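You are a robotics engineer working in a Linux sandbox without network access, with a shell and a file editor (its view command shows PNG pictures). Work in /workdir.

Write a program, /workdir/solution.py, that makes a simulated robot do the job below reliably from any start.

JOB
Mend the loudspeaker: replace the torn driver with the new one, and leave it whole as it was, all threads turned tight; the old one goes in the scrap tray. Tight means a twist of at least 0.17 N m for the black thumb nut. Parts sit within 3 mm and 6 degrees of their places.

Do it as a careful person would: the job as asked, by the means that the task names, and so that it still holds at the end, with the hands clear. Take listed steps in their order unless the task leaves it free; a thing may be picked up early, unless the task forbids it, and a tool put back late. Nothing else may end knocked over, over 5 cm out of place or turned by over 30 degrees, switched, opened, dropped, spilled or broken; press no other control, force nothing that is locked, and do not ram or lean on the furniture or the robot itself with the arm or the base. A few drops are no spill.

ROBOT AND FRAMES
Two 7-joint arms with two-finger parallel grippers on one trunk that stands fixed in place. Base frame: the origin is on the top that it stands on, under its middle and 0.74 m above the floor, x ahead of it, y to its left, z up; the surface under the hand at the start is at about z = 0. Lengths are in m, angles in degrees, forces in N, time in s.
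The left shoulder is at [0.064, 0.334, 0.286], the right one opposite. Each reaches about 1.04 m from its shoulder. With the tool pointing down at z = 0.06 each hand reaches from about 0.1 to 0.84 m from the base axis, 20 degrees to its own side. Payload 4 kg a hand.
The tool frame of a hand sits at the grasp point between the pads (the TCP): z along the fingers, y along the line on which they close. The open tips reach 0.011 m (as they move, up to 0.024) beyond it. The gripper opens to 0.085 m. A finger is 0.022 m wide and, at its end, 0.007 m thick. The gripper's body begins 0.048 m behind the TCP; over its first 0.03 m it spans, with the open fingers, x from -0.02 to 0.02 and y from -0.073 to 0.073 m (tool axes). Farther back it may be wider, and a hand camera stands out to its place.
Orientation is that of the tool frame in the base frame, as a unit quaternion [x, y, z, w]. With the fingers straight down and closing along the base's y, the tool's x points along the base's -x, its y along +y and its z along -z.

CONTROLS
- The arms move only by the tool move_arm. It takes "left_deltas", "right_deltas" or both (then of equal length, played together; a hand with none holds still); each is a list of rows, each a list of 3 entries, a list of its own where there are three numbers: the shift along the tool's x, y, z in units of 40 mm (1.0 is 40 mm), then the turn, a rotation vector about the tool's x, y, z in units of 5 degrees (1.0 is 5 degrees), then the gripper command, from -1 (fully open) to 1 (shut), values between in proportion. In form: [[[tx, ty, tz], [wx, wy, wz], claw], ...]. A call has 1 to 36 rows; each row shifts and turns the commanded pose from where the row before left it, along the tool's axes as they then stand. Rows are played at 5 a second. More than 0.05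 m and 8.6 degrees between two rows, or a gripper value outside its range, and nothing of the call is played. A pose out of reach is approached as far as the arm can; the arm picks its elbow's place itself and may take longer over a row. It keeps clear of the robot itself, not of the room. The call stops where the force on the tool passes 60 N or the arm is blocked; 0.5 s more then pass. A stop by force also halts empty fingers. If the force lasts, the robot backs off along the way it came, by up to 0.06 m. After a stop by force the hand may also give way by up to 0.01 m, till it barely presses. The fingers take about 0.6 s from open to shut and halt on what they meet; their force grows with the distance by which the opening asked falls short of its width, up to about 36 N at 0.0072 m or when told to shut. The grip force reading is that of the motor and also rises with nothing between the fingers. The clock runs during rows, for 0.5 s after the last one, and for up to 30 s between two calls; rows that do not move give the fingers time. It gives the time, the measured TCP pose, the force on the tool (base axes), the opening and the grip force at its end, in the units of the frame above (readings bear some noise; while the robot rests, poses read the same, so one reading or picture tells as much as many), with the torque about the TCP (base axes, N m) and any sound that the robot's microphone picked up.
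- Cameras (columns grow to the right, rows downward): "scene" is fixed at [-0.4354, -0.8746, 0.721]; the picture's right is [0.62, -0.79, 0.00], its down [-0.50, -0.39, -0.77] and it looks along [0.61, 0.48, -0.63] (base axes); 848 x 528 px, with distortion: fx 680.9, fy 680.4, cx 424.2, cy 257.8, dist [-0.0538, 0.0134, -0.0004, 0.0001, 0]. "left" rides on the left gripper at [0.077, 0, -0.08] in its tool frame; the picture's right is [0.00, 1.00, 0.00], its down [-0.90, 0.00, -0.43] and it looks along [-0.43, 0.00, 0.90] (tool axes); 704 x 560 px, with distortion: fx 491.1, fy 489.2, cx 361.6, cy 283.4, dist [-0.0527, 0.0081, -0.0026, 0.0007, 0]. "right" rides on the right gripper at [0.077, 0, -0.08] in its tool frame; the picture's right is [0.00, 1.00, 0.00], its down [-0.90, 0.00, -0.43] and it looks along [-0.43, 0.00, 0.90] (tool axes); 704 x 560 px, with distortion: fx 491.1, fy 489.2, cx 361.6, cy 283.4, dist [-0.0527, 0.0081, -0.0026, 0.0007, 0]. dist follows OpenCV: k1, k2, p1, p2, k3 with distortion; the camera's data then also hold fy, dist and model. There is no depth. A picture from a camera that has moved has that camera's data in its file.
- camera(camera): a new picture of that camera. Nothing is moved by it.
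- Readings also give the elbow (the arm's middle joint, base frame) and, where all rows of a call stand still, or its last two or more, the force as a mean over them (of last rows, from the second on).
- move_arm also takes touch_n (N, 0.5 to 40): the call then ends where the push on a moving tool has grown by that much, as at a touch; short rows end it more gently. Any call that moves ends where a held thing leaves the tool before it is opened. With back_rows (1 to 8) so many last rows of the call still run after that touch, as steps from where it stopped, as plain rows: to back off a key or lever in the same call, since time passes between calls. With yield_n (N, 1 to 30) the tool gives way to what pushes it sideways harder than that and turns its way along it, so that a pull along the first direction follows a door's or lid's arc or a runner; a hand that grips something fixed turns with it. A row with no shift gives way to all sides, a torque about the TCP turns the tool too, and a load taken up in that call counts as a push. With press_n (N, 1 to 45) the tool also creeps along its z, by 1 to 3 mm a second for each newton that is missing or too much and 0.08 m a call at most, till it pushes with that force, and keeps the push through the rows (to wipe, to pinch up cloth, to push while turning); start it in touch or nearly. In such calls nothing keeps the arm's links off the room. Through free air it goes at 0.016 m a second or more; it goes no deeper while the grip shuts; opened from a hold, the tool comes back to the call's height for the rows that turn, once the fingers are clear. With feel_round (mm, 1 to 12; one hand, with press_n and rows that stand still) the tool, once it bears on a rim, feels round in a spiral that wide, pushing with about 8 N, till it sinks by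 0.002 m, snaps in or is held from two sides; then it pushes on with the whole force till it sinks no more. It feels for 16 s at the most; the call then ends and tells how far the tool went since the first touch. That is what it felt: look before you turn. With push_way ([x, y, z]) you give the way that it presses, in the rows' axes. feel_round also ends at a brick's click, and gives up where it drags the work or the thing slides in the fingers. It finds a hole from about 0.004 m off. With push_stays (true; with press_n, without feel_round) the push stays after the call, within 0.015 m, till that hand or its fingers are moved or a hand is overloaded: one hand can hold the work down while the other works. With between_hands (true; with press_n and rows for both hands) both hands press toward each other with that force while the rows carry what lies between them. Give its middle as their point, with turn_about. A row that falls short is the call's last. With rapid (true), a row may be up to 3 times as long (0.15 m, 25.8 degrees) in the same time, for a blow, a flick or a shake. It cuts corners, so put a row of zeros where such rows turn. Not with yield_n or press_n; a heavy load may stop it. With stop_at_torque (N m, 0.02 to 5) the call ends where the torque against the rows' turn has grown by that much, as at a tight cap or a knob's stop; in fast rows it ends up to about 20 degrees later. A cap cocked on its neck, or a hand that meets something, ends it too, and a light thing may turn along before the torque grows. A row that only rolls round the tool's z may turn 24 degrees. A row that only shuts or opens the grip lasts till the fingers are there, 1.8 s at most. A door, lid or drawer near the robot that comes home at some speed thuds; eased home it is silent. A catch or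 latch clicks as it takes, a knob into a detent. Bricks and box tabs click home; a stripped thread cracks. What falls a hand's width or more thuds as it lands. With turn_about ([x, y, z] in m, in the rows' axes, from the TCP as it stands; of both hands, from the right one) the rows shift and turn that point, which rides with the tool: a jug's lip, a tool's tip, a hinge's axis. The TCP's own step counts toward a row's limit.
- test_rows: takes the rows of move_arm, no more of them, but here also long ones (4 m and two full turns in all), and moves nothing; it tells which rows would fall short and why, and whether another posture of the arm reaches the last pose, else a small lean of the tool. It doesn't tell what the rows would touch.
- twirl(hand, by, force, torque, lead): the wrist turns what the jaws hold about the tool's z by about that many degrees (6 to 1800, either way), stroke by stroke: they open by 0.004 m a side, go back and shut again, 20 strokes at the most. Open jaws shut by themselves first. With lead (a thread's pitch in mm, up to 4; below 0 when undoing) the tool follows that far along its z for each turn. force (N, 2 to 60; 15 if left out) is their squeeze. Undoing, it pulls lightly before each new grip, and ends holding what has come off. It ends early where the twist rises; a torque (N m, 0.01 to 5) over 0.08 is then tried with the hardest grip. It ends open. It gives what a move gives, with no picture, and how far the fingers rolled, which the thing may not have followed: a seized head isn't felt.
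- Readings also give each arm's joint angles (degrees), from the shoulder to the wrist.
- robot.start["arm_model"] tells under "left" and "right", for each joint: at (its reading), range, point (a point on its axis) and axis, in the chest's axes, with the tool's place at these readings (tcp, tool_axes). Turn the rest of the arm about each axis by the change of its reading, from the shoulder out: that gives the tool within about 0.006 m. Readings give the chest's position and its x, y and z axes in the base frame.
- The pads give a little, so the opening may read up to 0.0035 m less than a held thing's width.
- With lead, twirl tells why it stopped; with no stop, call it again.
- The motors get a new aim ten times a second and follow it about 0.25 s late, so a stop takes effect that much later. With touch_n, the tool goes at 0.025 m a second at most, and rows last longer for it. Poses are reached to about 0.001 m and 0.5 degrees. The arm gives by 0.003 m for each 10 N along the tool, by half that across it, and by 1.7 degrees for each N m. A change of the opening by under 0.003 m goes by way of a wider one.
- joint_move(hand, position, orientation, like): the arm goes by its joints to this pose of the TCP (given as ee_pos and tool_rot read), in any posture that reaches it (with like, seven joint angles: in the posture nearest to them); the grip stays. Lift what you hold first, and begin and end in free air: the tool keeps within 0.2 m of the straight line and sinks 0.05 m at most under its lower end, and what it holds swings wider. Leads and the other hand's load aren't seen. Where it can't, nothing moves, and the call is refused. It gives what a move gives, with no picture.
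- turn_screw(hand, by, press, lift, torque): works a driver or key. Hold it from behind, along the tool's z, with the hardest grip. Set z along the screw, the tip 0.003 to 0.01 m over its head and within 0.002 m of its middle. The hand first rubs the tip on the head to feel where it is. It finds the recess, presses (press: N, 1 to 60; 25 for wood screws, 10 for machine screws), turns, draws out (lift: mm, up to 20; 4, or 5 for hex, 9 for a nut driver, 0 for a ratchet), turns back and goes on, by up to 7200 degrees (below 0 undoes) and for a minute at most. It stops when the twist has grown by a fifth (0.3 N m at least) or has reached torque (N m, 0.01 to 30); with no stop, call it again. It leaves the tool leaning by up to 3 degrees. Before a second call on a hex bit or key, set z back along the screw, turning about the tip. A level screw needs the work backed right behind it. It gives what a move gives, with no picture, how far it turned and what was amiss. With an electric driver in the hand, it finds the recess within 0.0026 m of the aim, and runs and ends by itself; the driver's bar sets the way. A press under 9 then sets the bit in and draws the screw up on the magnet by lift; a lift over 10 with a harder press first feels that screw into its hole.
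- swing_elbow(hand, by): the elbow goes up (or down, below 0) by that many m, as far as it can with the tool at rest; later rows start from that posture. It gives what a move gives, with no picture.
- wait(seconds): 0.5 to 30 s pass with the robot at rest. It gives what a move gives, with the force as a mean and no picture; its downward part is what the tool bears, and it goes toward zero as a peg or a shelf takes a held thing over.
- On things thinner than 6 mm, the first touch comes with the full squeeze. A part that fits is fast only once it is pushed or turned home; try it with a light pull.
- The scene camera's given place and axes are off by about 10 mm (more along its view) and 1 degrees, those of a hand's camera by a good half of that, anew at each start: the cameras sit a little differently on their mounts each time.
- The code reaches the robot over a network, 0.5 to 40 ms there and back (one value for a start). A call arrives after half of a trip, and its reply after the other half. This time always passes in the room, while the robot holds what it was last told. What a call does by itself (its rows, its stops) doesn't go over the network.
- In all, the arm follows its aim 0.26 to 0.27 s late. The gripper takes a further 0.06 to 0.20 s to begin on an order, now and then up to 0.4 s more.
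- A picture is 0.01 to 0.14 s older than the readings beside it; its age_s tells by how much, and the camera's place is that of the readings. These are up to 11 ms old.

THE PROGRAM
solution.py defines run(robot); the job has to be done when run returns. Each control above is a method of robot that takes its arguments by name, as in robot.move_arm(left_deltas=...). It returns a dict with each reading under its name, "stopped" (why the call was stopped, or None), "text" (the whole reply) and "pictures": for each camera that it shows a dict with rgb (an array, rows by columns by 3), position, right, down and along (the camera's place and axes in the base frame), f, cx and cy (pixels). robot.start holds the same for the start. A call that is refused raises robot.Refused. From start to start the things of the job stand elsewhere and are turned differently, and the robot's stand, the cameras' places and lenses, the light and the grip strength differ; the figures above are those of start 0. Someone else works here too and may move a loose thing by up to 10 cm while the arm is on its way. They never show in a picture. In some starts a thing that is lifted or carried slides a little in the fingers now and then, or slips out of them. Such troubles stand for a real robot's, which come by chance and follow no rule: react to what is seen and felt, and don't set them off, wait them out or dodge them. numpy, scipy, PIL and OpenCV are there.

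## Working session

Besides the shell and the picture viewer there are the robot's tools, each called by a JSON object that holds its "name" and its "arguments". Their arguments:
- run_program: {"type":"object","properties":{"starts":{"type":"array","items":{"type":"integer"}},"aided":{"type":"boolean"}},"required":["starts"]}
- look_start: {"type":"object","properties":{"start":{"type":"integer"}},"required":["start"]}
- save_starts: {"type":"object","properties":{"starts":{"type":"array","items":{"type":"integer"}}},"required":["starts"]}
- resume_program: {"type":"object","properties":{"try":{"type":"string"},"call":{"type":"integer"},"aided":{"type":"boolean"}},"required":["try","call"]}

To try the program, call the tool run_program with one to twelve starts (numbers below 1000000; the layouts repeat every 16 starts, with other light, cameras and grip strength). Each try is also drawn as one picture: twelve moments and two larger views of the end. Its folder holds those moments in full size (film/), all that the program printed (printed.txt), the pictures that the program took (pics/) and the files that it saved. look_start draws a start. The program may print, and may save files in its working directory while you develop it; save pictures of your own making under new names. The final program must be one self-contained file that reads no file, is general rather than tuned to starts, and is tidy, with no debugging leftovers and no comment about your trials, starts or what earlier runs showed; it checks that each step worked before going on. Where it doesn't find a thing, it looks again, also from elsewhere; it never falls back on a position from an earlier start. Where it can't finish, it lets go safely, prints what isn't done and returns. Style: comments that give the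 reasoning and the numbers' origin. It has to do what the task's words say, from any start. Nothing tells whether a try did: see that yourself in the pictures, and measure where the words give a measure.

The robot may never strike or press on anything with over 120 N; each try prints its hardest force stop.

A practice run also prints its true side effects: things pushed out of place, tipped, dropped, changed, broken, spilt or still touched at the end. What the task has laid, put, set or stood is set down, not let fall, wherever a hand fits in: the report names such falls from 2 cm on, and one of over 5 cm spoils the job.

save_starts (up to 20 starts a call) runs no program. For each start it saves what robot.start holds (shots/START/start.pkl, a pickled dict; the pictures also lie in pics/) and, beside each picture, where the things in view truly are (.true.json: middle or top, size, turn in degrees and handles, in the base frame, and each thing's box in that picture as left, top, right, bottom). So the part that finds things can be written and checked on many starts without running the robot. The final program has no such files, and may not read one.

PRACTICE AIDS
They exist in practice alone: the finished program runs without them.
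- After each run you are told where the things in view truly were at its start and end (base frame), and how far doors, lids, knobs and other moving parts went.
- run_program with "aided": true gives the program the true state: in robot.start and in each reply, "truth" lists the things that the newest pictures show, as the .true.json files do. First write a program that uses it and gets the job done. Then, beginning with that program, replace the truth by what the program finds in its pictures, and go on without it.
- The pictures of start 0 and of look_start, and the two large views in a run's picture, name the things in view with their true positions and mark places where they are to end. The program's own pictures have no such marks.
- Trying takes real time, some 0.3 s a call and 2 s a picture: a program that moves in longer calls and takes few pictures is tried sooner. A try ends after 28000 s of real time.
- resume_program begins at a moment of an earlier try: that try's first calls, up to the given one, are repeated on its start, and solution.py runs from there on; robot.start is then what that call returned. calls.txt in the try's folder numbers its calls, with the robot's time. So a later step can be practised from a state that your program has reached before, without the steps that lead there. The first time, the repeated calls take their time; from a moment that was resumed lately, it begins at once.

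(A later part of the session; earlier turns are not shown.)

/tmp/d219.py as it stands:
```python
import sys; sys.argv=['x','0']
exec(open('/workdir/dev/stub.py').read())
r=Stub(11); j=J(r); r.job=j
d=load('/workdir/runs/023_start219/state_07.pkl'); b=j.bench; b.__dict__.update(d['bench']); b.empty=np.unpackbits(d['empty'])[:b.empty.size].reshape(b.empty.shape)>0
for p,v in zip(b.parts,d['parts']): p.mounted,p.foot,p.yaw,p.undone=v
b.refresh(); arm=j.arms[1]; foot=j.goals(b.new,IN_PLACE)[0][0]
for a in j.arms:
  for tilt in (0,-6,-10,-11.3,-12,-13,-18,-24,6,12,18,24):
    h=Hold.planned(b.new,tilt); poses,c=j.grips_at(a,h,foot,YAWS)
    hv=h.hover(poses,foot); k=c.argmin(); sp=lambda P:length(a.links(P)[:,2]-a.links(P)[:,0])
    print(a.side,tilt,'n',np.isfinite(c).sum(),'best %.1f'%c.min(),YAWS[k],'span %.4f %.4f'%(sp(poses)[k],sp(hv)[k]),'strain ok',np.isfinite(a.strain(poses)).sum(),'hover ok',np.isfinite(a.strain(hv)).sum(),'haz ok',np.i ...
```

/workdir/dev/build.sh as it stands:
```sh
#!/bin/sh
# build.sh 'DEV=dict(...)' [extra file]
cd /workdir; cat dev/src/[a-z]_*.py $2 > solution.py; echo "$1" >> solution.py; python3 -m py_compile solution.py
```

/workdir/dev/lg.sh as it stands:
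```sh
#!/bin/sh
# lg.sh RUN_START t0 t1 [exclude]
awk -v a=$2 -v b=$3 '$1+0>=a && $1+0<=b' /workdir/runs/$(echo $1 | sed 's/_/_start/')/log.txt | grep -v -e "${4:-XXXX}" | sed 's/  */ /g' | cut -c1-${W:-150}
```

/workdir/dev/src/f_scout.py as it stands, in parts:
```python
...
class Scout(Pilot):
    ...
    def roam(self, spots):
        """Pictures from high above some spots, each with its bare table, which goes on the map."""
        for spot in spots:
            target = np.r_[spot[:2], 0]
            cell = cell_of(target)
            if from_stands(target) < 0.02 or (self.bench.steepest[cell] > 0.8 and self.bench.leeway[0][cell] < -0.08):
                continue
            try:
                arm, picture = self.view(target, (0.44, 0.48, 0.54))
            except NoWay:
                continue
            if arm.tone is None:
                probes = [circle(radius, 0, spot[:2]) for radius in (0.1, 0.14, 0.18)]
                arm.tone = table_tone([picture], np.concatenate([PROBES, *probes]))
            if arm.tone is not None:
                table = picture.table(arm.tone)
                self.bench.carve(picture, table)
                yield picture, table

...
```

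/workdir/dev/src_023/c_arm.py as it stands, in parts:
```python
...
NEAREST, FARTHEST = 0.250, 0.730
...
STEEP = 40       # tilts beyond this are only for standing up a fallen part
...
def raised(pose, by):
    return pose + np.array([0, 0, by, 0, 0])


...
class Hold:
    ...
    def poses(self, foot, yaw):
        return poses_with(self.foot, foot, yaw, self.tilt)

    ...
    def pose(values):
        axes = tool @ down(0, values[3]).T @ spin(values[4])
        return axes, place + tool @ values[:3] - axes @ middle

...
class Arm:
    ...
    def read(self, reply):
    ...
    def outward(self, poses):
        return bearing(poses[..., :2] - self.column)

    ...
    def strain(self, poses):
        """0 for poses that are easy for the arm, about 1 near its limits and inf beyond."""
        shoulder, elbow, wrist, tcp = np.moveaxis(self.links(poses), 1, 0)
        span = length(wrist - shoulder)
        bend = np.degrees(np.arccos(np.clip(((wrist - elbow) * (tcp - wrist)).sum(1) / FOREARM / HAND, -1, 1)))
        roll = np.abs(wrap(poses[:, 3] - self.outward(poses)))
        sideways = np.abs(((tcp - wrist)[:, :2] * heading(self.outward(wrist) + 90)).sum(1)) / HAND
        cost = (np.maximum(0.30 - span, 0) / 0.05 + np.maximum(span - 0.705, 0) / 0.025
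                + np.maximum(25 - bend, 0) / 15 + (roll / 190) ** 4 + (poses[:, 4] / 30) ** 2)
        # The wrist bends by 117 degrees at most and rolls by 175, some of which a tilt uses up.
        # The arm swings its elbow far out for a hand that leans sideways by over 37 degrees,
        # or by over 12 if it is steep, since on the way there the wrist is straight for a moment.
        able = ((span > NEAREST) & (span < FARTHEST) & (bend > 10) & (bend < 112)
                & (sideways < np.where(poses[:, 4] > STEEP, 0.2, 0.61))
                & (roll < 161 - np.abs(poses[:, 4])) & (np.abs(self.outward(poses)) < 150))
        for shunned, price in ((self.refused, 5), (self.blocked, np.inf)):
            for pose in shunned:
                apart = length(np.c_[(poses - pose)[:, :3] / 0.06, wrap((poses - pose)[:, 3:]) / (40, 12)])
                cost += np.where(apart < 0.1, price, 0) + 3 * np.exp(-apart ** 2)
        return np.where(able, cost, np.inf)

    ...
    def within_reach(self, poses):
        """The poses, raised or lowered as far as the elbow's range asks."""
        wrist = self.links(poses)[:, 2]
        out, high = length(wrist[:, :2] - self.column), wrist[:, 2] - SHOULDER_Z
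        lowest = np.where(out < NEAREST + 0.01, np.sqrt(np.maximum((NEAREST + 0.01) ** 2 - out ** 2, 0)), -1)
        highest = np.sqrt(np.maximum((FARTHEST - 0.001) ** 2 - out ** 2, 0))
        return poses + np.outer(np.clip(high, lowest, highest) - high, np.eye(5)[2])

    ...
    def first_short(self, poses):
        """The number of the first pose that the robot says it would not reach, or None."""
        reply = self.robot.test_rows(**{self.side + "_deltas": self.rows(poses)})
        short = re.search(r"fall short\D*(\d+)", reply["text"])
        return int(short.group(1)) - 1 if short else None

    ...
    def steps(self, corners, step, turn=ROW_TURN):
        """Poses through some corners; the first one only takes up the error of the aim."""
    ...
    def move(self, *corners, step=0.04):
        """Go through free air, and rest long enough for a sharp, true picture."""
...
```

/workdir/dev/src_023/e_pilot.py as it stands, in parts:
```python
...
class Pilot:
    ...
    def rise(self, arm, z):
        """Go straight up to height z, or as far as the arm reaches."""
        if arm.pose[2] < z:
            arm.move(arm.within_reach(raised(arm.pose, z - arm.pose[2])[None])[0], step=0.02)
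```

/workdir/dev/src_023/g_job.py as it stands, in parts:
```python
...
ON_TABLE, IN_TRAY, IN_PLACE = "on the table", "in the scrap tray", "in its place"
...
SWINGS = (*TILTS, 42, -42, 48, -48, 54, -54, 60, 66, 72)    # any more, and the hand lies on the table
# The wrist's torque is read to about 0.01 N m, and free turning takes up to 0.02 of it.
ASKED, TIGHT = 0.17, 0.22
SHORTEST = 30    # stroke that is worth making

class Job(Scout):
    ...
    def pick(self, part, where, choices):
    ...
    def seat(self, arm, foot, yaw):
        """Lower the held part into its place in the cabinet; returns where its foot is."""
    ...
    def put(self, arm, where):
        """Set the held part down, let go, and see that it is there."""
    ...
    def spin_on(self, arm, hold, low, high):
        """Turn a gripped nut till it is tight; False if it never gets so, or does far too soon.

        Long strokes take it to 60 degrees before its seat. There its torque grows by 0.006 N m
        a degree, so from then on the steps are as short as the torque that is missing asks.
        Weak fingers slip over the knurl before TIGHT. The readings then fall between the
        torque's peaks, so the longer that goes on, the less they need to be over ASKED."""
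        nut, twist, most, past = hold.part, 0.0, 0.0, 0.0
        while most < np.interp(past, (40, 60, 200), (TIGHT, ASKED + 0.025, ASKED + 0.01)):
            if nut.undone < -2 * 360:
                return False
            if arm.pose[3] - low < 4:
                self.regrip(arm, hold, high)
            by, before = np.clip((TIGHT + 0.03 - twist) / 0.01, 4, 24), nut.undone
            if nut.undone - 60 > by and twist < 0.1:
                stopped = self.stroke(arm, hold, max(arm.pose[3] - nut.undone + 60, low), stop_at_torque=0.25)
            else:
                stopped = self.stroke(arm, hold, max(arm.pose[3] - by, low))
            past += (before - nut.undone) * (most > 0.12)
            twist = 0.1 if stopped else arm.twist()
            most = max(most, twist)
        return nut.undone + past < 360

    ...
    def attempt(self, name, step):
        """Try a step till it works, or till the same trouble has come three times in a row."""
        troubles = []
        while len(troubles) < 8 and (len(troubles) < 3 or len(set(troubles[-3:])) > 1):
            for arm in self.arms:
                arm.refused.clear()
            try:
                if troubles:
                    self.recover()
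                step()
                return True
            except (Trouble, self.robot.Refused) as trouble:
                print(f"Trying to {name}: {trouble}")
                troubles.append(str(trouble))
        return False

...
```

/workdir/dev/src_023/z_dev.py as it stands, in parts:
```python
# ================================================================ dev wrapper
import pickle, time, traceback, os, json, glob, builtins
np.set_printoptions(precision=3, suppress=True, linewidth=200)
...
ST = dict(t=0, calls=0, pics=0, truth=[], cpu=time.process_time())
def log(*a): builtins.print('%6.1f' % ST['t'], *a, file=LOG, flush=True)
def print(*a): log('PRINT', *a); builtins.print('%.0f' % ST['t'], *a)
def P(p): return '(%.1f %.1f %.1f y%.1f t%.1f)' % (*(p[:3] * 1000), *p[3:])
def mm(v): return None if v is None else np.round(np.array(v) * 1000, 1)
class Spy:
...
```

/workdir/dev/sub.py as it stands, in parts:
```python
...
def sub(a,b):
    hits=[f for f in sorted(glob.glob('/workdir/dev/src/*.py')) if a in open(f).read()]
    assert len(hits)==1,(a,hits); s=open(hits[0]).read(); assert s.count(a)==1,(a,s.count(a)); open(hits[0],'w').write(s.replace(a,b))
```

{"name": "run_program", "arguments": {"starts": [208,213,210,221,215,214,209,211,212,223], "aided": true}}

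```text
start 208: the program ran to its end; ended at 694 s after 670 calls; force stops 0; side effects: none; picture: runs/024_start208/film.png
truly, at the start (base frame, m): loudspeaker cabinet middle [0.023, -0.55, 0.051], turned -91.0 degrees; new driver middle [0.156, -0.381, 0.019], turned -56.0 degrees; round grille middle [0.038, -0.551, 0.097], turned -91.0 degrees; black thumb nut middle [0.074, -0.551, 0.104], turned -91.0 degrees; black thumb nut middle [0.007, -0.588, 0.104], turned -91.0 degrees; black thumb nut middle [0.008, -0.512, 0.104], turned -91.0 degrees; scrap tray top [0.184, -0.562, 0.004], turned 98.0 degrees; loudspeaker leaflet middle [0.4, -0.416, 0.133], turned -97.0 degrees; scrap tray middle [0.184, -0.562, 0.013], turned 98.0 degrees; camera bracket middle [0.275, 0.18, 0.045], turned -90.0 degrees
truly, at the end (base frame, m): loudspeaker cabinet middle [0.023, -0.55, 0.051], turned -92.0 degrees; new driver middle [0.156, -0.381, 0.019], turned -56.0 degrees; round grille middle [0.038, -0.551, 0.097], turned -92.0 degrees; black thumb nut middle [0.074, -0.552, 0.104], turned -117.0 degrees; black thumb nut middle [0.006, -0.587, 0.104], turned -124.0 degrees; black thumb nut middle [0.009, -0.511, 0.104], turned -124.0 degrees; scrap tray top [0.184, -0.562, 0.004], turned 98.0 degrees; scrap tray middle [0.184, -0.562, 0.013], turned 98.0 degrees; camera bracket middle [0.275, 0.18, 0.045], turned -90.0 degrees
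690 The loudspeaker is mended.

start 213: the program ran to its end; ended at 856 s after 771 calls; force stops 0; side effects: none; picture: runs/024_start213/film.png
truly, at the start (base frame, m): loudspeaker cabinet middle [0.161, 0.154, 0.051], turned 77.0 degrees; new driver middle [0.016, 0.11, 0.019], turned -139.0 degrees; round grille middle [0.146, 0.157, 0.097], turned 77.0 degrees; black thumb nut middle [0.111, 0.165, 0.104], turned 77.0 degrees; black thumb nut middle [0.184, 0.187, 0.104], turned 77.0 degrees; black thumb nut middle [0.167, 0.113, 0.104], turned 77.0 degrees; scrap tray top [0.223, 0.416, 0.004], turned -60.0 degrees; scrap tray middle [0.223, 0.416, 0.013], turned -60.0 degrees
truly, at the end (base frame, m): loudspeaker cabinet middle [0.161, 0.153, 0.051], turned 76.0 degrees; new driver middle [0.016, 0.11, 0.019], turned -139.0 degrees; round grille middle [0.145, 0.157, 0.097], turned 76.0 degrees; black thumb nut middle [0.111, 0.165, 0.104], turned 45.0 degrees; black thumb nut middle [0.184, 0.186, 0.104], turned 45.0 degrees; black thumb nut middle [0.166, 0.112, 0.104], turned 48.0 degrees; scrap tray top [0.223, 0.416, 0.004], turned -60.0 degrees; scrap tray middle [0.223, 0.416, 0.013], turned -60.0 degrees; loudspeaker leaflet middle [-0.172, 0.105, 0.133], turned 91.0 degrees
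853 The loudspeaker is mended.

start 210: the program ran to its end; ended at 875 s after 759 calls; force stops 0; side effects: none; picture: runs/024_start210/film.png
truly, at the start (base frame, m): loudspeaker cabinet middle [0.197, -0.237, 0.051], turned -74.0 degrees; new driver middle [0.164, -0.465, 0.019], turned -129.0 degrees; round grille middle [0.212, -0.233, 0.097], turned -74.0 degrees; black thumb nut middle [0.246, -0.223, 0.104], turned -74.0 degrees; black thumb nut middle [0.193, -0.278, 0.104], turned -74.0 degrees; black thumb nut middle [0.172, -0.205, 0.104], turned -74.0 degrees; scrap tray top [0.419, -0.443, 0.004], turned 0.0 degrees; loudspeaker leaflet middle [0.501, -0.176, 0.133], turned -39.0 degrees; scrap tray middle [0.419, -0.443, 0.013], turned 0.0 degrees
truly, at the end (base frame, m): loudspeaker cabinet middle [0.198, -0.238, 0.051], turned -78.0 degrees; new driver middle [0.164, -0.465, 0.019], turned -129.0 degrees; round grille middle [0.213, -0.235, 0.097], turned -78.0 degrees; black thumb nut middle [0.248, -0.228, 0.104], turned -109.0 degrees; black thumb nut middle [0.191, -0.279, 0.104], turned -110.0 degrees; black thumb nut middle [0.176, -0.204, 0.104], turned -108.0 degrees; scrap tray top [0.419, -0.443, 0.004], turned 0.0 degrees; loudspeaker leaflet middle [0.501, -0.176, 0.133], turned -39.0 degrees; scrap tray middle [0.419, -0.443, 0.013], turned 0.0 degrees
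872 The loudspeaker is mended.

start 221: the program ran to its end; ended at 796 s after 696 calls; force stops 0; side effects: none; picture: runs/024_start221/film.png
truly, at the start (base frame, m): loudspeaker cabinet middle [0.277, -0.279, 0.051], turned 5.0 degrees; new driver middle [0.226, -0.473, 0.019], turned -1.0 degrees; round grille middle [0.275, -0.263, 0.097], turned 5.0 degrees; black thumb nut middle [0.273, -0.228, 0.104], turned 5.0 degrees; black thumb nut middle [0.316, -0.291, 0.104], turned 5.0 degrees; black thumb nut middle [0.24, -0.297, 0.104], turned 5.0 degrees; scrap tray top [0.453, -0.452, 0.004], turned -45.0 degrees; loudspeaker leaflet middle [0.499, -0.134, 0.133], turned -30.0 degrees; scrap tray middle [0.453, -0.452, 0.013], turned -45.0 degrees
truly, at the end (base frame, m): loudspeaker cabinet middle [0.277, -0.278, 0.051], turned 4.0 degrees; new driver middle [0.226, -0.473, 0.019], turned -1.0 degrees; round grille middle [0.276, -0.263, 0.097], turned 4.0 degrees; black thumb nut middle [0.273, -0.227, 0.104], turned -23.0 degrees; black thumb nut middle [0.316, -0.291, 0.104], turned -28.0 degrees; black thumb nut middle [0.24, -0.296, 0.104], turned -27.0 degrees; scrap tray top [0.453, -0.452, 0.004], turned -45.0 degrees; loudspeaker leaflet middle [0.499, -0.134, 0.133], turned -30.0 degrees; scrap tray middle [0.453, -0.452, 0.013], turned -45.0 degrees
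792 The loudspeaker is mended.

start 215: the program ran to its end; ended at 841 s after 734 calls; force stops 0; side effects: none; picture: runs/024_start215/film.png
truly, at the start (base frame, m): loudspeaker cabinet middle [0.228, -0.359, 0.051], turned -61.0 degrees; new driver middle [0.335, -0.569, 0.019], turned 21.0 degrees; round grille middle [0.242, -0.351, 0.097], turned -61.0 degrees; black thumb nut middle [0.273, -0.334, 0.104], turned -61.0 degrees; black thumb nut middle [0.234, -0.399, 0.104], turned -61.0 degrees; black thumb nut middle [0.197, -0.333, 0.104], turned -61.0 degrees; scrap tray top [0.453, -0.453, 0.004], turned -45.0 degrees; loudspeaker leaflet middle [0.405, -0.11, 0.133], turned -34.0 degrees; scrap tray middle [0.453, -0.453, 0.013], turned -45.0 degrees
truly, at the end (base frame, m): loudspeaker cabinet middle [0.227, -0.354, 0.051], turned -67.0 degrees; new driver middle [0.335, -0.569, 0.019], turned 21.0 degrees; round grille middle [0.241, -0.348, 0.097], turned -67.0 degrees; black thumb nut middle [0.274, -0.334, 0.104], turned -98.0 degrees; black thumb nut middle [0.227, -0.395, 0.104], turned -101.0 degrees; black thumb nut middle [0.198, -0.324, 0.104], turned -99.0 degrees; scrap tray top [0.453, -0.453, 0.004], turned -45.0 degrees; loudspeaker leaflet middle [0.405, -0.11, 0.133], turned -34.0 degrees; scrap tray middle [0.453, -0.453, 0.013], turned -45.0 degrees
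838 The loudspeaker is mended.

start 214: the program ran to its end; ended at 800 s after 719 calls; force stops 0; side effects: none; picture: runs/024_start214/film.png
truly, at the start (base frame, m): loudspeaker cabinet middle [0.209, -0.282, 0.051], turned -52.0 degrees; new driver middle [0.23, -0.502, 0.019], turned -67.0 degrees; round grille middle [0.221, -0.273, 0.097], turned -52.0 degrees; black thumb nut middle [0.249, -0.251, 0.104], turned -52.0 degrees; black thumb nut middle [0.221, -0.322, 0.104], turned -52.0 degrees; black thumb nut middle [0.173, -0.262, 0.104], turned -52.0 degrees; scrap tray top [0.382, -0.382, 0.004], turned -45.0 degrees; loudspeaker leaflet middle [0.341, -0.016, 0.133], turned -44.0 degrees; scrap tray middle [0.382, -0.382, 0.013], turned -45.0 degrees
truly, at the end (base frame, m): loudspeaker cabinet middle [0.21, -0.283, 0.051], turned -53.0 degrees; new driver middle [0.23, -0.502, 0.019], turned -67.0 degrees; round grille middle [0.222, -0.273, 0.097], turned -53.0 degrees; black thumb nut middle [0.25, -0.252, 0.104], turned -80.0 degrees; black thumb nut middle [0.221, -0.322, 0.104], turned -83.0 degrees; black thumb nut middle [0.175, -0.261, 0.104], turned -82.0 degrees; scrap tray top [0.382, -0.382, 0.004], turned -45.0 degrees; scrap tray middle [0.382, -0.382, 0.013], turned -45.0 degrees; loudspeaker leaflet middle [0.341, -0.016, 0.133], turned -44.0 degrees
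796 The loudspeaker is mended.

start 209: the program ran to its end; ended at 763 s after 676 calls; force stops 0; side effects: none; picture: runs/024_start209/film.png
truly, at the start (base frame, m): loudspeaker cabinet middle [0.156, -0.2, 0.051], turned -98.0 degrees; new driver middle [0.291, -0.581, 0.019], turned -74.0 degrees; round grille middle [0.172, -0.202, 0.097], turned -98.0 degrees; black thumb nut middle [0.207, -0.207, 0.104], turned -98.0 degrees; black thumb nut middle [0.136, -0.235, 0.104], turned -98.0 degrees; black thumb nut middle [0.147, -0.16, 0.104], turned -98.0 degrees; scrap tray top [0.423, -0.513, 0.004], turned 22.0 degrees; scrap tray middle [0.423, -0.513, 0.013], turned 22.0 degrees; loudspeaker leaflet middle [0.518, -0.136, 0.133], turned -53.0 degrees
truly, at the end (base frame, m): loudspeaker cabinet middle [0.155, -0.199, 0.051], turned -99.0 degrees; new driver middle [0.291, -0.581, 0.019], turned -74.0 degrees; round grille middle [0.171, -0.201, 0.097], turned -99.0 degrees; black thumb nut middle [0.206, -0.207, 0.104], turned -126.0 degrees; black thumb nut middle [0.134, -0.234, 0.104], turned -132.0 degrees; black thumb nut middle [0.147, -0.159, 0.104], turned -122.0 degrees; scrap tray top [0.423, -0.513, 0.004], turned 22.0 degrees; loudspeaker leaflet middle [0.518, -0.136, 0.133], turned -53.0 degrees; scrap tray middle [0.423, -0.513, 0.013], turned 22.0 degrees
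753 The loudspeaker is mended.
757 Trying to take the hands away: the left arm fell short
760 Trying to take the hands away: the left arm fell short
763 Trying to take the hands away: the left arm fell short

start 211: the program ran to its end; ended at 816 s after 725 calls; force stops 0; side effects: none; picture: runs/024_start211/film.png
truly, at the start (base frame, m): loudspeaker cabinet middle [0.207, -0.256, 0.051], turned -101.0 degrees; new driver middle [0.265, -0.481, 0.019], turned 165.0 degrees; round grille middle [0.222, -0.259, 0.097], turned -101.0 degrees; black thumb nut middle [0.257, -0.266, 0.104], turned -101.0 degrees; black thumb nut middle [0.185, -0.291, 0.104], turned -101.0 degrees; black thumb nut middle [0.199, -0.216, 0.104], turned -101.0 degrees; scrap tray top [0.407, -0.414, 0.004], turned 83.0 degrees; loudspeaker leaflet middle [0.5, -0.138, 0.133], turned -39.0 degrees; scrap tray middle [0.407, -0.414, 0.013], turned 83.0 degrees
truly, at the end (base frame, m): loudspeaker cabinet middle [0.208, -0.257, 0.051], turned -104.0 degrees; new driver middle [0.265, -0.481, 0.019], turned 165.0 degrees; round grille middle [0.224, -0.261, 0.097], turned -104.0 degrees; black thumb nut middle [0.258, -0.269, 0.104], turned -132.0 degrees; black thumb nut middle [0.184, -0.29, 0.104], turned -135.0 degrees; black thumb nut middle [0.203, -0.216, 0.104], turned -132.0 degrees; scrap tray top [0.407, -0.414, 0.004], turned 83.0 degrees; scrap tray middle [0.407, -0.414, 0.013], turned 83.0 degrees; loudspeaker leaflet middle [0.5, -0.138, 0.133], turned -39.0 degrees
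812 The loudspeaker is mended.

start 212: the program ran to its end; ended at 824 s after 714 calls; force stops 0; side effects: none; picture: runs/024_start212/film.png
truly, at the start (base frame, m): loudspeaker cabinet middle [0.222, -0.246, 0.051], turned -114.0 degrees; new driver middle [0.188, -0.437, 0.019], turned 138.0 degrees; round grille middle [0.236, -0.252, 0.097], turned -114.0 degrees; black thumb nut middle [0.268, -0.266, 0.104], turned -114.0 degrees; black thumb nut middle [0.192, -0.274, 0.104], turned -114.0 degrees; black thumb nut middle [0.223, -0.205, 0.104], turned -114.0 degrees; scrap tray top [0.383, -0.399, 0.004], turned 143.0 degrees; loudspeaker leaflet middle [0.472, -0.185, 0.133], turned -46.0 degrees; scrap tray middle [0.383, -0.399, 0.013], turned 143.0 degrees
truly, at the end (base frame, m): loudspeaker cabinet middle [0.221, -0.246, 0.051], turned -115.0 degrees; new driver middle [0.188, -0.437, 0.019], turned 138.0 degrees; round grille middle [0.236, -0.253, 0.097], turned -115.0 degrees; black thumb nut middle [0.267, -0.268, 0.104], turned -147.0 degrees; black thumb nut middle [0.191, -0.274, 0.104], turned -145.0 degrees; black thumb nut middle [0.224, -0.205, 0.104], turned -147.0 degrees; scrap tray top [0.383, -0.399, 0.004], turned 143.0 degrees; loudspeaker leaflet middle [0.472, -0.185, 0.133], turned -46.0 degrees; scrap tray middle [0.383, -0.399, 0.013], turned 143.0 degrees
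821 The loudspeaker is mended.

start 223: the program ran to its end; ended at 926 s after 822 calls; force stops 0; side effects: none; picture: runs/024_start223/film.png
truly, at the start (base frame, m): loudspeaker cabinet middle [0.236, -0.25, 0.051], turned -98.0 degrees; new driver middle [0.374, -0.647, 0.019], turned 60.0 degrees; round grille middle [0.251, -0.252, 0.097], turned -98.0 degrees; black thumb nut middle [0.286, -0.257, 0.104], turned -98.0 degrees; black thumb nut middle [0.215, -0.285, 0.104], turned -98.0 degrees; black thumb nut middle [0.226, -0.21, 0.104], turned -98.0 degrees; scrap tray top [0.444, -0.4, 0.004], turned -154.0 degrees; loudspeaker leaflet middle [0.533, -0.177, 0.133], turned -40.0 degrees; scrap tray middle [0.444, -0.4, 0.013], turned -154.0 degrees
truly, at the end (base frame, m): loudspeaker cabinet middle [0.237, -0.25, 0.051], turned -99.0 degrees; new driver middle [0.374, -0.647, 0.019], turned 60.0 degrees; round grille middle [0.252, -0.252, 0.097], turned -99.0 degrees; black thumb nut middle [0.287, -0.258, 0.104], turned -131.0 degrees; black thumb nut middle [0.216, -0.285, 0.104], turned -131.0 degrees; black thumb nut middle [0.228, -0.21, 0.104], turned -130.0 degrees; scrap tray top [0.444, -0.4, 0.004], turned -154.0 degrees; scrap tray middle [0.444, -0.4, 0.013], turned -154.0 degrees; loudspeaker leaflet middle [0.533, -0.177, 0.133], turned -40.0 degrees
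922 The loudspeaker is mended.
```

```bash
cd /workdir && grep -h TIGHT runs/024_*/log.txt | sed 's/^ *[0-9.]* TIGHT //' | cut -c1-420
```

```text
nut 1 start 0 loose 150 60:0.000 36:0.030 14:0.050 2:0.015 -16:0.025 -25:0.242 END -25
nut 2 start 0 loose 88 60:0.000 36:0.010 12:0.040 0:0.057 -19:0.128 -21:0.037 -28:0.153 -30:0.117 -30:0.070 -31:0.010 -32:0.138 -32:0.132 -32:0.005 -32:0.077 -32:0.345 END -32
nut 3 start 1 loose 150 30/30:-0.02/-0.02 26/26:0.00/-0.01 22/22:-0.04/-0.02 19/19:0.01/-0.02 14/14:-0.01/-0.00 11/11:0.02/-0.00 7/7:0.03/0.00 3/3:0.04/0.00 -1/-1:0.05/0.01 -5/-5:0.03/-0.02 -9/-9:0.03/0.01 -10/-9:0.01/-0.01 -9/-9:-0.01/-0.03 -11/-12:0.07/0.00 -14/-15:0.08/0.03 -17/-18:0.12/0.06 -20/-21:0.13/0.04 -23/-24:0.10/0.07 -26/-27:0.17/0.08 -29/-30:0.20/0.12 -31/-31:0.19/0.12 -32/-32:0.13/0.07 END -32
nut 1 start 0 loose 150 61:0.020 38:0.030 16:0.020 1:0.080 -15:0.118 -15:0.077 -27:0.238 END -27
nut 2 start 0 loose 148 58:0.010 34:0.030 12:0.010 -2:0.067 -12:0.107 -23:0.240 END -23
nut 3 start 0 loose 80 31/31:-0.03/-0.02 26/26:0.01/-0.03 23/23:-0.03/-0.01 19/19:-0.02/-0.02 15/15:-0.00/-0.01 11/11:-0.01/-0.03 7/7:0.02/-0.03 3/4:-0.01/-0.03 0/1:-0.02/-0.04 -2/-2:0.03/-0.04 -5/-5:0.02/-0.03 -9/-9:0.02/-0.00 -12/-12:0.05/-0.02 -15/-15:0.07/0.00 -18/-18:0.11/0.06 -21/-22:0.13/0.06 -24/-25:0.15/0.09 -27/-28:0.09/0.09 -30/-30:0.17/0.14 -31/-32:0.09/0.12 -32/-32:0.13/0.09 -33/-33:0.08/0.05 END -33
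nut 1 start 0 loose 150 60:0.030 38:0.030 16:0.020 0:0.048 -19:0.180 -24:0.183 -29:0.187 -30:0.162 -30:0.103 -31:0.193 -31:0.143 -32:0.013 -32:0.150 END -32
nut 2 start 0 loose 150 61:0.010 37:0.000 13:0.050 1:0.062 -18:0.127 -20:0.072 -25:0.205 -29:0.210 -31:0.232 END -31
nut 3 start 0 loose 149 30/30:-0.02/-0.01 26/26:0.01/-0.02 22/22:0.00/-0.01 18/19:0.01/-0.00 14/14:0.02/-0.00 10/10:-0.02/-0.03 7/7:0.01/-0.01 3/3:0.05/-0.02 -1/-1:0.04/-0.01 -5/-5:0.03/-0.01 -8/-8:0.05/-0.03 -9/-8:-0.02/-0.02 -11/-11:0.03/-0.02 -14/-13:0.05/0.01 -15/-16:0.11/0.04 -19/-19:0.11/0.05 -21/-23:0.15/0.07 -24/-25:0.09/0.05 -26/-26:0.21/0.09 -28/-29:0.14/0.12 -31/-31:0.19/0.12 -31/-32:0.12/0.08 END -32
nut 1 start 0 loose 150 60:0.010 36:0.030 15:0.050 1:0.080 -16:0.130 -18:0.078 -23:0.203 -26:0.210 -28:0.220 END -28
nut 2 start 0 loose 150 61:0.010 37:0.040 16:0.020 1:0.080 -15:0.118 -20:0.120 -21:0.172 -25:0.187 -27:0.228 END -27
nut 3 start 1 loose 144 31/31:-0.01/-0.02 27/27:-0.00/-0.02 24/24:0.02/-0.01 20/20:-0.01/-0.02 16/16:0.02/-0.01 12/12:0.00/-0.01 8/8:0.02/-0.01 5/5:0.04/0.01 1/1:0.03/-0.02 -3/-3:0.04/-0.02 -5/-4:0.03/-0.03 -8/-8:0.03/-0.02 -11/-11:0.08/-0.01 -14/-14:0.06/-0.01 -17/-17:0.08/-0.02 -20/-20:0.09/0.05 -23/-23:0.11/0.07 -25/-26:0.14/0.07 -28/-29:0.20/0.12 -30/-30:0.15/0.08 -30/-31:0.10/0.03 -31/-31:0.02/-0.02 END -31
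nut 1 start 0 loose 150 60:0.050 40:0.040 19:0.040 1:0.052 -19:0.157 -25:0.200 -25:0.065 -26:0.140 -32:0.197 -32:0.105 -32:0.080 END -32
nut 2 start 0 loose 150 59:0.000 35:0.000 11:0.010 -1:0.070 -10:0.055 -26:0.157 -32:0.262 END -32
nut 3 start 0 loose 150 31/31:0.02/0.01 27/27:-0.02/0.00 23/23:0.00/0.00 19/19:-0.00/0.01 15/15:0.01/0.01 11/11:0.01/0.03 7/7:0.05/0.02 3/3:0.03/0.05 -1/-1:0.04/0.05 -5/-5:0.05/0.04 -9/-9:0.08/0.05 -13/-13:0.08/0.05 -17/-17:0.08/0.06 -21/-21:0.07/0.07 -22/-23:0.11/0.05 -23/-23:0.05/-0.03 -23/-22:0.02/-0.04 -22/-21:-0.03/-0.05 -22/-22:-0.01/-0.03 -23/-24:0.12/0.06 -26/-27:0.16/0.09 -29/-30:0.22/0.13 END -30
nut 1 start 0 loose 150 59:0.010 36:0.020 13:0.060 0:0.058 -20:0.148 -25:0.118 -25:0.020 -30:0.173 -29:0.062 -29:0.158 -30:0.092 -30:0.162 -30:0.185 -31:0.113 -32:0.143 -32:0.157 -32:0.058 -32:0.160 END -32
nut 2 start 0 loose 150 60:0.000 36:0.020 13:0.010 0:0.060 -19:0.120 -22:0.033 -29:0.212 -30:0.250 END -30
nut 3 start 0 loose 150 31/31:0.00/-0.02 27/27:-0.02/-0.02 23/23:-0.00/-0.02 19/19:-0.04/-0.02 15/15:0.01/-0.01 11/11:0.02/-0.01 7/7:0.01/-0.01 3/3:0.05/-0.00 0/0:0.02/-0.03 -3/-2:0.03/-0.02 -6/-5:-0.00/-0.03 -9/-9:0.03/-0.00 -12/-13:0.05/0.02 -15/-16:0.07/0.04 -19/-19:0.11/0.05 -21/-22:0.06/0.13 -24/-24:0.14/0.10 -26/-27:0.14/0.14 -29/-30:0.24/0.06 -30/-30:0.21/0.09 -30/-31:0.11/0.05 -31/-31:0.06/0.06 END -31
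nut 1 start 0 loose 150 60:0.060 41:0.040 20:0.030 0:0.052 -12:0.098 -23:0.192 -27:0.233 END -28
nut 2 start 0 loose 150 61:0.030 39:0.050 18:0.020 1:0.050 -19:0.183 -25:0.205 -28:0.208 -29:0.147 -29:0.082 -30:0.215 -29:0.178 -29:0.107 END -29
nut 3 start 0 loose 149 32/31:-0.01/-0.01 27/27:0.01/-0.01 24/24:-0.01/-0.01 19/19:-0.03/-0.03 16/16:0.01/0.00 12/12:0.01/-0.00 8/8:0.02/-0.01 4/4:0.04/0.01 0/0:0.03/0.02 -4/-4:0.04/0.01 -8/-8:0.07/0.02 -8/-8:0.00/-0.03 -9/-9:0.05/-0.01 -12/-11:0.06/0.01 -14/-15:0.08/0.02 -17/-17:0.07/0.03 -20/-21:0.09/0.05 -23/-24:0.13/0.09 -26/-27:0.14/0.08 -28/-29:0.14/0.11 -29/-29:0.10/0.07 -30/-30:0.16/0.02 END -30
nut 1 start 0 loose 151 61:0.020 38:0.000 14:0.020 1:0.058 -17:0.145 -21:0.085 -23:0.145 -29:0.215 -31:0.197 -32:0.233 END -32
nut 2 start 0 loose 150 60:0.000 36:0.010 12:0.020 0:0.070 -16:0.097 -17:0.143 -25:0.185 -29:0.187 -31:0.177 -31:0.063 -32:0.195 -32:0.222 END -32
nut 3 start 0 loose 144 32/33:-0.01/-0.02 29/30:0.01/0.01 26/27:-0.01/-0.00 23/23:0.01/-0.01 19/19:-0.02/-0.01 15/15:-0.02/0.00 11/11:0.01/-0.01 8/8:0.05/0.03 4/4:0.02/0.00 0/0:0.03/0.01 -3/-3:0.06/0.05 -8/-8:0.05/-0.00 -11/-11:0.13/0.06 -14/-14:0.14/0.06 -17/-17:0.11/0.07 -20/-21:0.12/0.11 -23/-24:0.10/0.08 -27/-28:0.21/0.12 -29/-30:0.18/0.18 -32/-33:0.22/0.19 -33/-34:0.17/0.11 -34/-34:0.18/0.09 END -34
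nut 1 start 0 loose 150 59:0.000 35:0.030 13:0.070 -1:0.040 -21:0.143 -28:0.233 END -28
nut 2 start 0 loose 150 59:0.020 36:0.020 13:0.020 0:0.080 -12:0.033 -24:0.177 -29:0.218 -30:0.148 -31:0.065 -31:0.215 -31:0.178 -31:0.088 END -31
nut 3 start 0 loose 150 31/33:-0.02/-0.01 29/29:-0.01/-0.03 25/25:-0.01/-0.02 21/21:-0.03/0.01 17/17:-0.01/-0.02 13/13:0.01/-0.02 10/10:0.02/0.00 5/5:-0.01/0.01 2/2:0.04/0.01 -2/-2:0.02/0.01 -6/-6:0.06/0.01 -10/-10:0.06/0.03 -13/-13:0.08/0.03 -16/-16:0.09/0.02 -19/-20:0.10/0.05 -23/-23:0.11/0.06 -25/-26:0.13/0.07 -28/-29:0.19/0.13 -30/-31:0.14/0.10 -31/-32:0.12/0.08 -32/-32:0.12/0.08 -32/-32:0.06/-0.03 END -32
nut 1 start 0 loose 150 60:0.000 36:0.000 12:0.050 1:0.040 -20:0.140 -22:0.083 -23:0.060 -30:0.172 -30:0.043 -31:0.108 -31:0.068 -31:0.128 -31:0.103 -31:0.160 -32:0.063 -32:0.203 END -32
nut 2 start 1 loose 151 61:0.030 39:0.020 17:0.010 2:0.003 -15:0.053 -24:0.170 -29:0.188 -30:0.172 -30:0.127 -30:0.113 -30:0.105 -30:0.017 -31:0.023 -31:0.147 -31:0.017 -31:0.077 END -31
nut 3 start 1 loose 151 31/30:0.01/0.02 25/25:-0.01/0.02 21/21:0.01/0.03 17/17:0.03/0.02 13/13:0.02/0.02 9/9:0.03/0.03 5/5:0.03/0.04 1/1:0.06/0.04 -3/-3:0.04/0.05 -7/-7:0.08/0.03 -11/-11:0.08/0.04 -15/-15:0.10/0.05 -18/-19:0.14/0.07 -21/-22:0.11/0.08 -24/-25:0.12/0.09 -27/-28:0.14/0.11 -30/-31:0.18/0.12 -31/-32:0.14/0.12 -32/-32:0.11/0.05 -32/-32:0.08/-0.04 -33/-32:0.01/-0.02 -32/-32:0.02/-0.05 END -32
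```

```bash
cd /workdir && W=200 sh dev/lg.sh 024_209 560 770 | tail -14 | cut -c1-200
```

```text
 753.2 TIGHT nut 3 start 0 loose 80 31/31:-0.03/-0.02 26/26:0.01/-0.03 23/23:-0.03/-0.01 19/19:-0.02/-0.02 15/15:-0.00/-0.01 11/11:-0.01/-0.03 7/7:0.02/-0.03 3/4:-0.01/-0.03 0/1:-0.02/-0.04 -2/-2:0.03
 753.2 PRINT The loudspeaker is mended.
 754.4 text ['left hand out of reach, approached as far as the arm can: row 3 (row 3: the arm would meet the other arm; short by 0.015 m and 0.0 degrees)']
 756.7 text ['left hand out of reach, approached as far as the arm can: row 2 (row 2: the arm would meet the other arm; short by 0.006 m and 0.0 degrees)']
 756.7 PRINT Trying to take the hands away: the left arm fell short
 757.6 text ['left hand out of reach, approached as far as the arm can: row 2 (row 2: the arm would meet the other arm; short by 0.014 m and 0.0 degrees)']
 759.9 text ['left hand out of reach, approached as far as the arm can: row 2 (row 2: the arm would meet the other arm; short by 0.007 m and 0.0 degrees)']
 759.9 PRINT Trying to take the hands away: the left arm fell short
 760.8 text ['left hand out of reach, approached as far as the arm can: row 2 (row 2: the arm would meet the other arm; short by 0.013 m and 0.0 degrees)']
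 763.1 text ['left hand out of reach, approached as far as the arm can: row 2 (row 2: the arm would meet the other arm; short by 0.007 m and 0.0 degrees)']
 763.1 PRINT Trying to take the hands away: the left arm fell short
 763.1 END calls 676 pics 95 cpu 13
```

```bash
cd /workdir && grep -h SOUND runs/02[034]_*/log.txt | sed 's/^ *[0-9.]* //' | cut -c1-100 | sort | uniq -c | sort -rn | head -5; grep -h " text " runs/02[034]_*/log.txt | grep -i -o -e crack -e thud -e click | sort | uniq -c; python3 - <<'E'
exec(open('/workdir/dev/sub.py').read())
sub('''        able = ((span > NEAREST) & (span < FARTHEST) & (bend > 10) & (bend < 112)
                & (sideways < np.where(poses[:, 4] > STEEP, 0.2, 0.61))
                & (roll < 161 - np.abs(poses[:, 4])) & (np.abs(self.outward(poses)) < 150))
''','''        able = ((span > NEAREST) & (span < FARTHEST) & (bend > 10) & (bend < 112)
                & (sideways < np.where(poses[:, 4] > STEEP, 0.2, 0.61))
                & (roll < 161 - np.abs(poses[:, 4])) & (np.abs(self.outward(poses)) < 150))
        # A part may sit a degree crooked in the fingers, which moves the wrist by 5 mm.
        cost += 3 * np.clip(1 - np.minimum(span - NEAREST, FARTHEST - span) / 0.008, 0, 1)
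''')
sub('''        """Go straight up to height z, or as far as the arm reaches."""
        if arm.pose[2] < z:
            arm.move(arm.within_reach(raised(arm.pose, z - arm.pose[2])[None])[0], step=0.02)
''','''        """Go straight up to height z, or as far as the arm gets."""
        if arm.pose[2] < z:
            way = arm.steps(arm.within_reach(raised(arm.pose, z - arm.pose[2])[None]), 0.01)
            arm.move((way[:arm.first_short(way)] or way[:1])[-1], step=0.02)
''')
sub('''            except NoWay:
                if part.foot is not None:
                    self.bench.shunned.append(part.foot)
                self.put(self.holder(part) or self.pick(part, ON_TABLE, choices), ON_TABLE)
''','''            except NoWay:    # neither that grip nor that spot is to be tried again
                holder = self.holder(part)
                if holder:
                    choices = [(arm, tilt) for arm, tilt in choices if arm is not holder or abs(tilt - arm.hold.tilt) > 3]
                elif part.foot is not None:
                    self.bench.shunned.append(part.foot)
                self.put(holder or self.pick(part, ON_TABLE, choices), ON_TABLE)
''')
sub('''# The wrist's torque is read to about 0.01 N m, and free turning takes up to 0.02 of it.
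ASKED, TIGHT = 0.17, 0.22
''','''# A mean of the wrist's torque may be 0.04 N m off. Only a nut that is home gives as much as HOME.
ASKED, HOME = 0.17, 0.28
''')
sub('''        Long strokes take it to 60 degrees before its seat. There its torque grows by 0.006 N m
        a degree, so from then on the steps are as short as the torque that is missing asks.
        Weak fingers slip over the knurl before TIGHT. The readings then fall between the
        torque's peaks, so the longer that goes on, the less they need to be over ASKED."""
        nut, twist, most, past = hold.part, 0.0, 0.0, 0.0
        while most < np.interp(past, (40, 60, 200), (TIGHT, ASKED + 0.025, ASKED + 0.01)):
''','''        Long strokes take it to 60 degrees before its seat. There its torque grows by 0.006 N m
        a degree, so from then on the steps get shorter as the torque grows. From 0.12 N m it has
        15 degrees to go till it is home, which takes up to 70 of the hand's, since the fingers
        slip over the knurl. They mostly do so short of HOME, and the readings fall between the
        torque's peaks; so the longer that goes on, the less they need to be over ASKED."""
        nut, twist, most, past = hold.part, 0.0, 0.0, 0.0
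        while most < np.interp(past, (60, 70, 200), (HOME, ASKED + 0.025, ASKED + 0.01)):
''')
sub("by, before = np.clip((TIGHT + 0.03 - twist) / 0.01, 4, 24), nut.undone","by, before = np.clip((0.25 - twist) / 0.01, 5, 24), nut.undone")
sub('''            except (Trouble, self.robot.Refused) as trouble:
''','''            except Exception as trouble:    # whatever it is, the hands must not stay where they are
''')
s=open('dev/src/z_dev.py').read()
s=s.replace("def print(*a): log('PRINT', *a); builtins.print('%.0f' % ST['t'], *a)","""def print(*a):
    log('PRINT', *a); builtins.print('%.0f' % ST['t'], *a); e = sys.exc_info()[1]
    if e is not None and not isinstance(e, Trouble): log('BUG', traceback.format_exc()); builtins.print('BUG', repr(e))""").replace("import pickle,","import sys, pickle,")
open('dev/src/z_dev.py','w').write(s)
E
grep -n TIGHT dev/src/*.py; python3 /tmp/d219.py | grep -e ' -12' -e ' -6' -e ' 12'; cp /tmp/stubA.txt /tmp/stubA0.txt; cp /tmp/stubB.txt /tmp/stubB0.txt; (python3 dev/stub.py 0 0 1 2 3 4 5 6 7 > /tmp/stubA.txt 2>&1) & (python3 dev/stub.py 0 8 9 10 11 12 13 14 15 > /tmp/stubB.txt 2>&1) ; wait; cat /tmp/stubA.txt /tmp/stubB.txt | grep -e layout -e sim -e Trying -e Error -e refuse| cut -c1-160 | paste - - | head -30
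```

```text
      1 SOUND ['thud']
      1 thud
left 0 n 11 best 3.3 50 span 0.5260 0.5481 strain ok 64 hover ok 64 haz ok 12
left -6 n 8 best 2.8 55 span 0.4997 0.5227 strain ok 62 hover ok 62 haz ok 10
left -12 n 5 best 2.8 55 span 0.4740 0.4976 strain ok 60 hover ok 60 haz ok 8
left 12 n 11 best 2.8 300 span 0.4668 0.4907 strain ok 60 hover ok 60 haz ok 12
right 0 n 0 best inf 0 span 0.2021 0.2542 strain ok 0 hover ok 65 haz ok 12
right -6 n 0 best inf 0 span 0.2081 0.2586 strain ok 0 hover ok 42 haz ok 10
right -12 n 1 best 6.0 55 span 0.2509 0.2931 strain ok 11 hover ok 41 haz ok 8
right 12 n 0 best inf 0 span 0.2019 0.2524 strain ok 0 hover ok 28 haz ok 12
layout 0	  sim 1394 cpu 10
layout 1	  sim 1444 cpu 13
layout 2	  sim 1408 cpu 14
layout 3	  sim 1374 cpu 14
layout 4	  sim 1362 cpu 16
layout 5	  sim 1331 cpu 14
layout 6	  sim 1405 cpu 15
layout 7	  sim 1452 cpu 19
layout 8	      refuse left no way is clear (-0.020 -0.123 0.330 y-100 t0)
      refuse left no way is clear (-0.020 -0.123 0.420 y-100 t0)	      refuse left no way is clear (-0.097 -0.102 0.420 y-110 t0)
      refuse left no way is clear (0.060 0.020 0.420 y-90 t0)	      refuse left no way is clear (-0.097 -0.102 0.330 y-110 t0)
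      refuse left no way is clear (0.006 0.025 0.420 y-100 t0)	      refuse left no way is clear (0.060 -0.050 0.420 y-90 t0)
      refuse left no way is clear (0.060 0.020 0.330 y-90 t0)	      refuse left no way is clear (0.060 -0.050 0.330 y-90 t0)
      refuse left no way is clear (-0.006 -0.044 0.420 y-100 t0)	      refuse left no way is clear (0.060 -0.130 0.330 y-90 t0)
  sim 1345 cpu 13	layout 9
  sim 1385 cpu 14	layout 10
  sim 1410 cpu 13	layout 11
      refuse left the other arm is in the way (0.090 -0.167 0.157 y-65 t18)	      refuse left the other arm is in the way (0.100 -0.172 0.157 y-180 t24)
      refuse right no way is clear (-0.215 0.146 0.420 y120 t0)	      refuse right no way is clear (-0.215 0.146 0.330 y120 t0)
      refuse right no way is clear (-0.215 0.146 0.420 y120 t0)	      refuse right no way is clear (-0.215 0.146 0.330 y120 t0)
      refuse left the other arm is in the way (0.098 -0.172 0.157 y0 t-18)	  sim 1515 cpu 19
layout 12	  sim 1406 cpu 15
layout 13	  sim 1375 cpu 15
layout 14	  sim 1415 cpu 15
layout 15	  sim 1389 cpu 16
```

```bash
cd /workdir && sed -n '/layout 11/,/sim/p' /tmp/stubB.txt | cut -c1-140; sh dev/build.sh 'DEV=dict(drop=0.12, limit=5000)'; cp -r dev/src dev/src_025
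```

```text
layout 11
   turn nut 1 left tilt 0 -33..71 6.4
        parked [ 0.22 -0.08]
   turn nut 2 left tilt 0 -65..79 2.1
        parked [ 0.22 -0.26]
   turn nut 3 left tilt 0 -168..24 1.8
        parked [ 0.22 -0.02]
   pick the grille on the table left (0.090 -0.167 0.112 y-65 t18) (0.183 -0.435 0.027 y-120 t18) 2.1 1.9 0.9s
      refuse left the other arm is in the way (0.090 -0.167 0.157 y-65 t18)
   pick the grille on the table left (0.100 -0.172 0.112 y-180 t24) (0.184 -0.474 0.027 y-120 t24) 2.3 2.3 0.9s
      refuse left the other arm is in the way (0.100 -0.172 0.157 y-180 t24)
   pick the grille on the table left (0.098 -0.172 0.112 y0 t-18) (0.183 -0.435 0.027 y60 t-18) 2.3 2.3 0.9s
      refuse right no way is clear (-0.215 0.146 0.420 y120 t0)
      refuse right no way is clear (-0.215 0.146 0.330 y120 t0)
      refuse right no way is clear (-0.215 0.146 0.420 y120 t0)
      refuse right no way is clear (-0.215 0.146 0.330 y120 t0)
      refuse left the other arm is in the way (0.098 -0.172 0.157 y0 t-18)
   pick the grille on the table right (0.094 -0.169 0.111 y55 t-12) (0.182 -0.523 0.026 y-60 t-12) 3.0 1.1 1.0s
   pick the spacer ring on the table right (0.094 -0.169 0.117 y55 t-12) (-0.123 -0.463 0.025 y-140 t-12) 2.6 1.0 1.5s
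   pick the torn driver in the scrap tray right (0.094 -0.169 0.109 y55 t-12) (0.130 0.166 0.054 y-25 t-12) 3.1 0.4 0.4s
   pick the new driver in its place right (0.172 0.041 0.050 y0 t-12) (0.094 -0.169 0.109 y55 t-12) 0.3 3.1 0.6s
   pick the spacer ring in its place right (-0.123 -0.463 0.025 y-140 t-12) (0.094 -0.169 0.117 y55 t-12) 1.0 2.6 0.3s
   pick the grille in its place right (0.182 -0.523 0.026 y-60 t-12) (0.094 -0.169 0.111 y55 t-12) 1.1 3.0 0.2s
   pick nut 1 in its place left (0.220 -0.080 0.040 y-80 t0) (0.066 -0.208 0.135 y40 t0) 0.0 4.7 0.0s
   pick nut 2 in its place left (0.220 -0.260 0.040 y-70 t0) (0.136 -0.177 0.135 y-5 t0) 0.6 1.2 0.0s
   pick nut 3 in its place left (0.220 -0.020 0.040 y-70 t0) (0.074 -0.132 0.135 y-65 t0) 0.0 1.1 0.0s
The loudspeaker is mended.
  sim 1515 cpu 19
```

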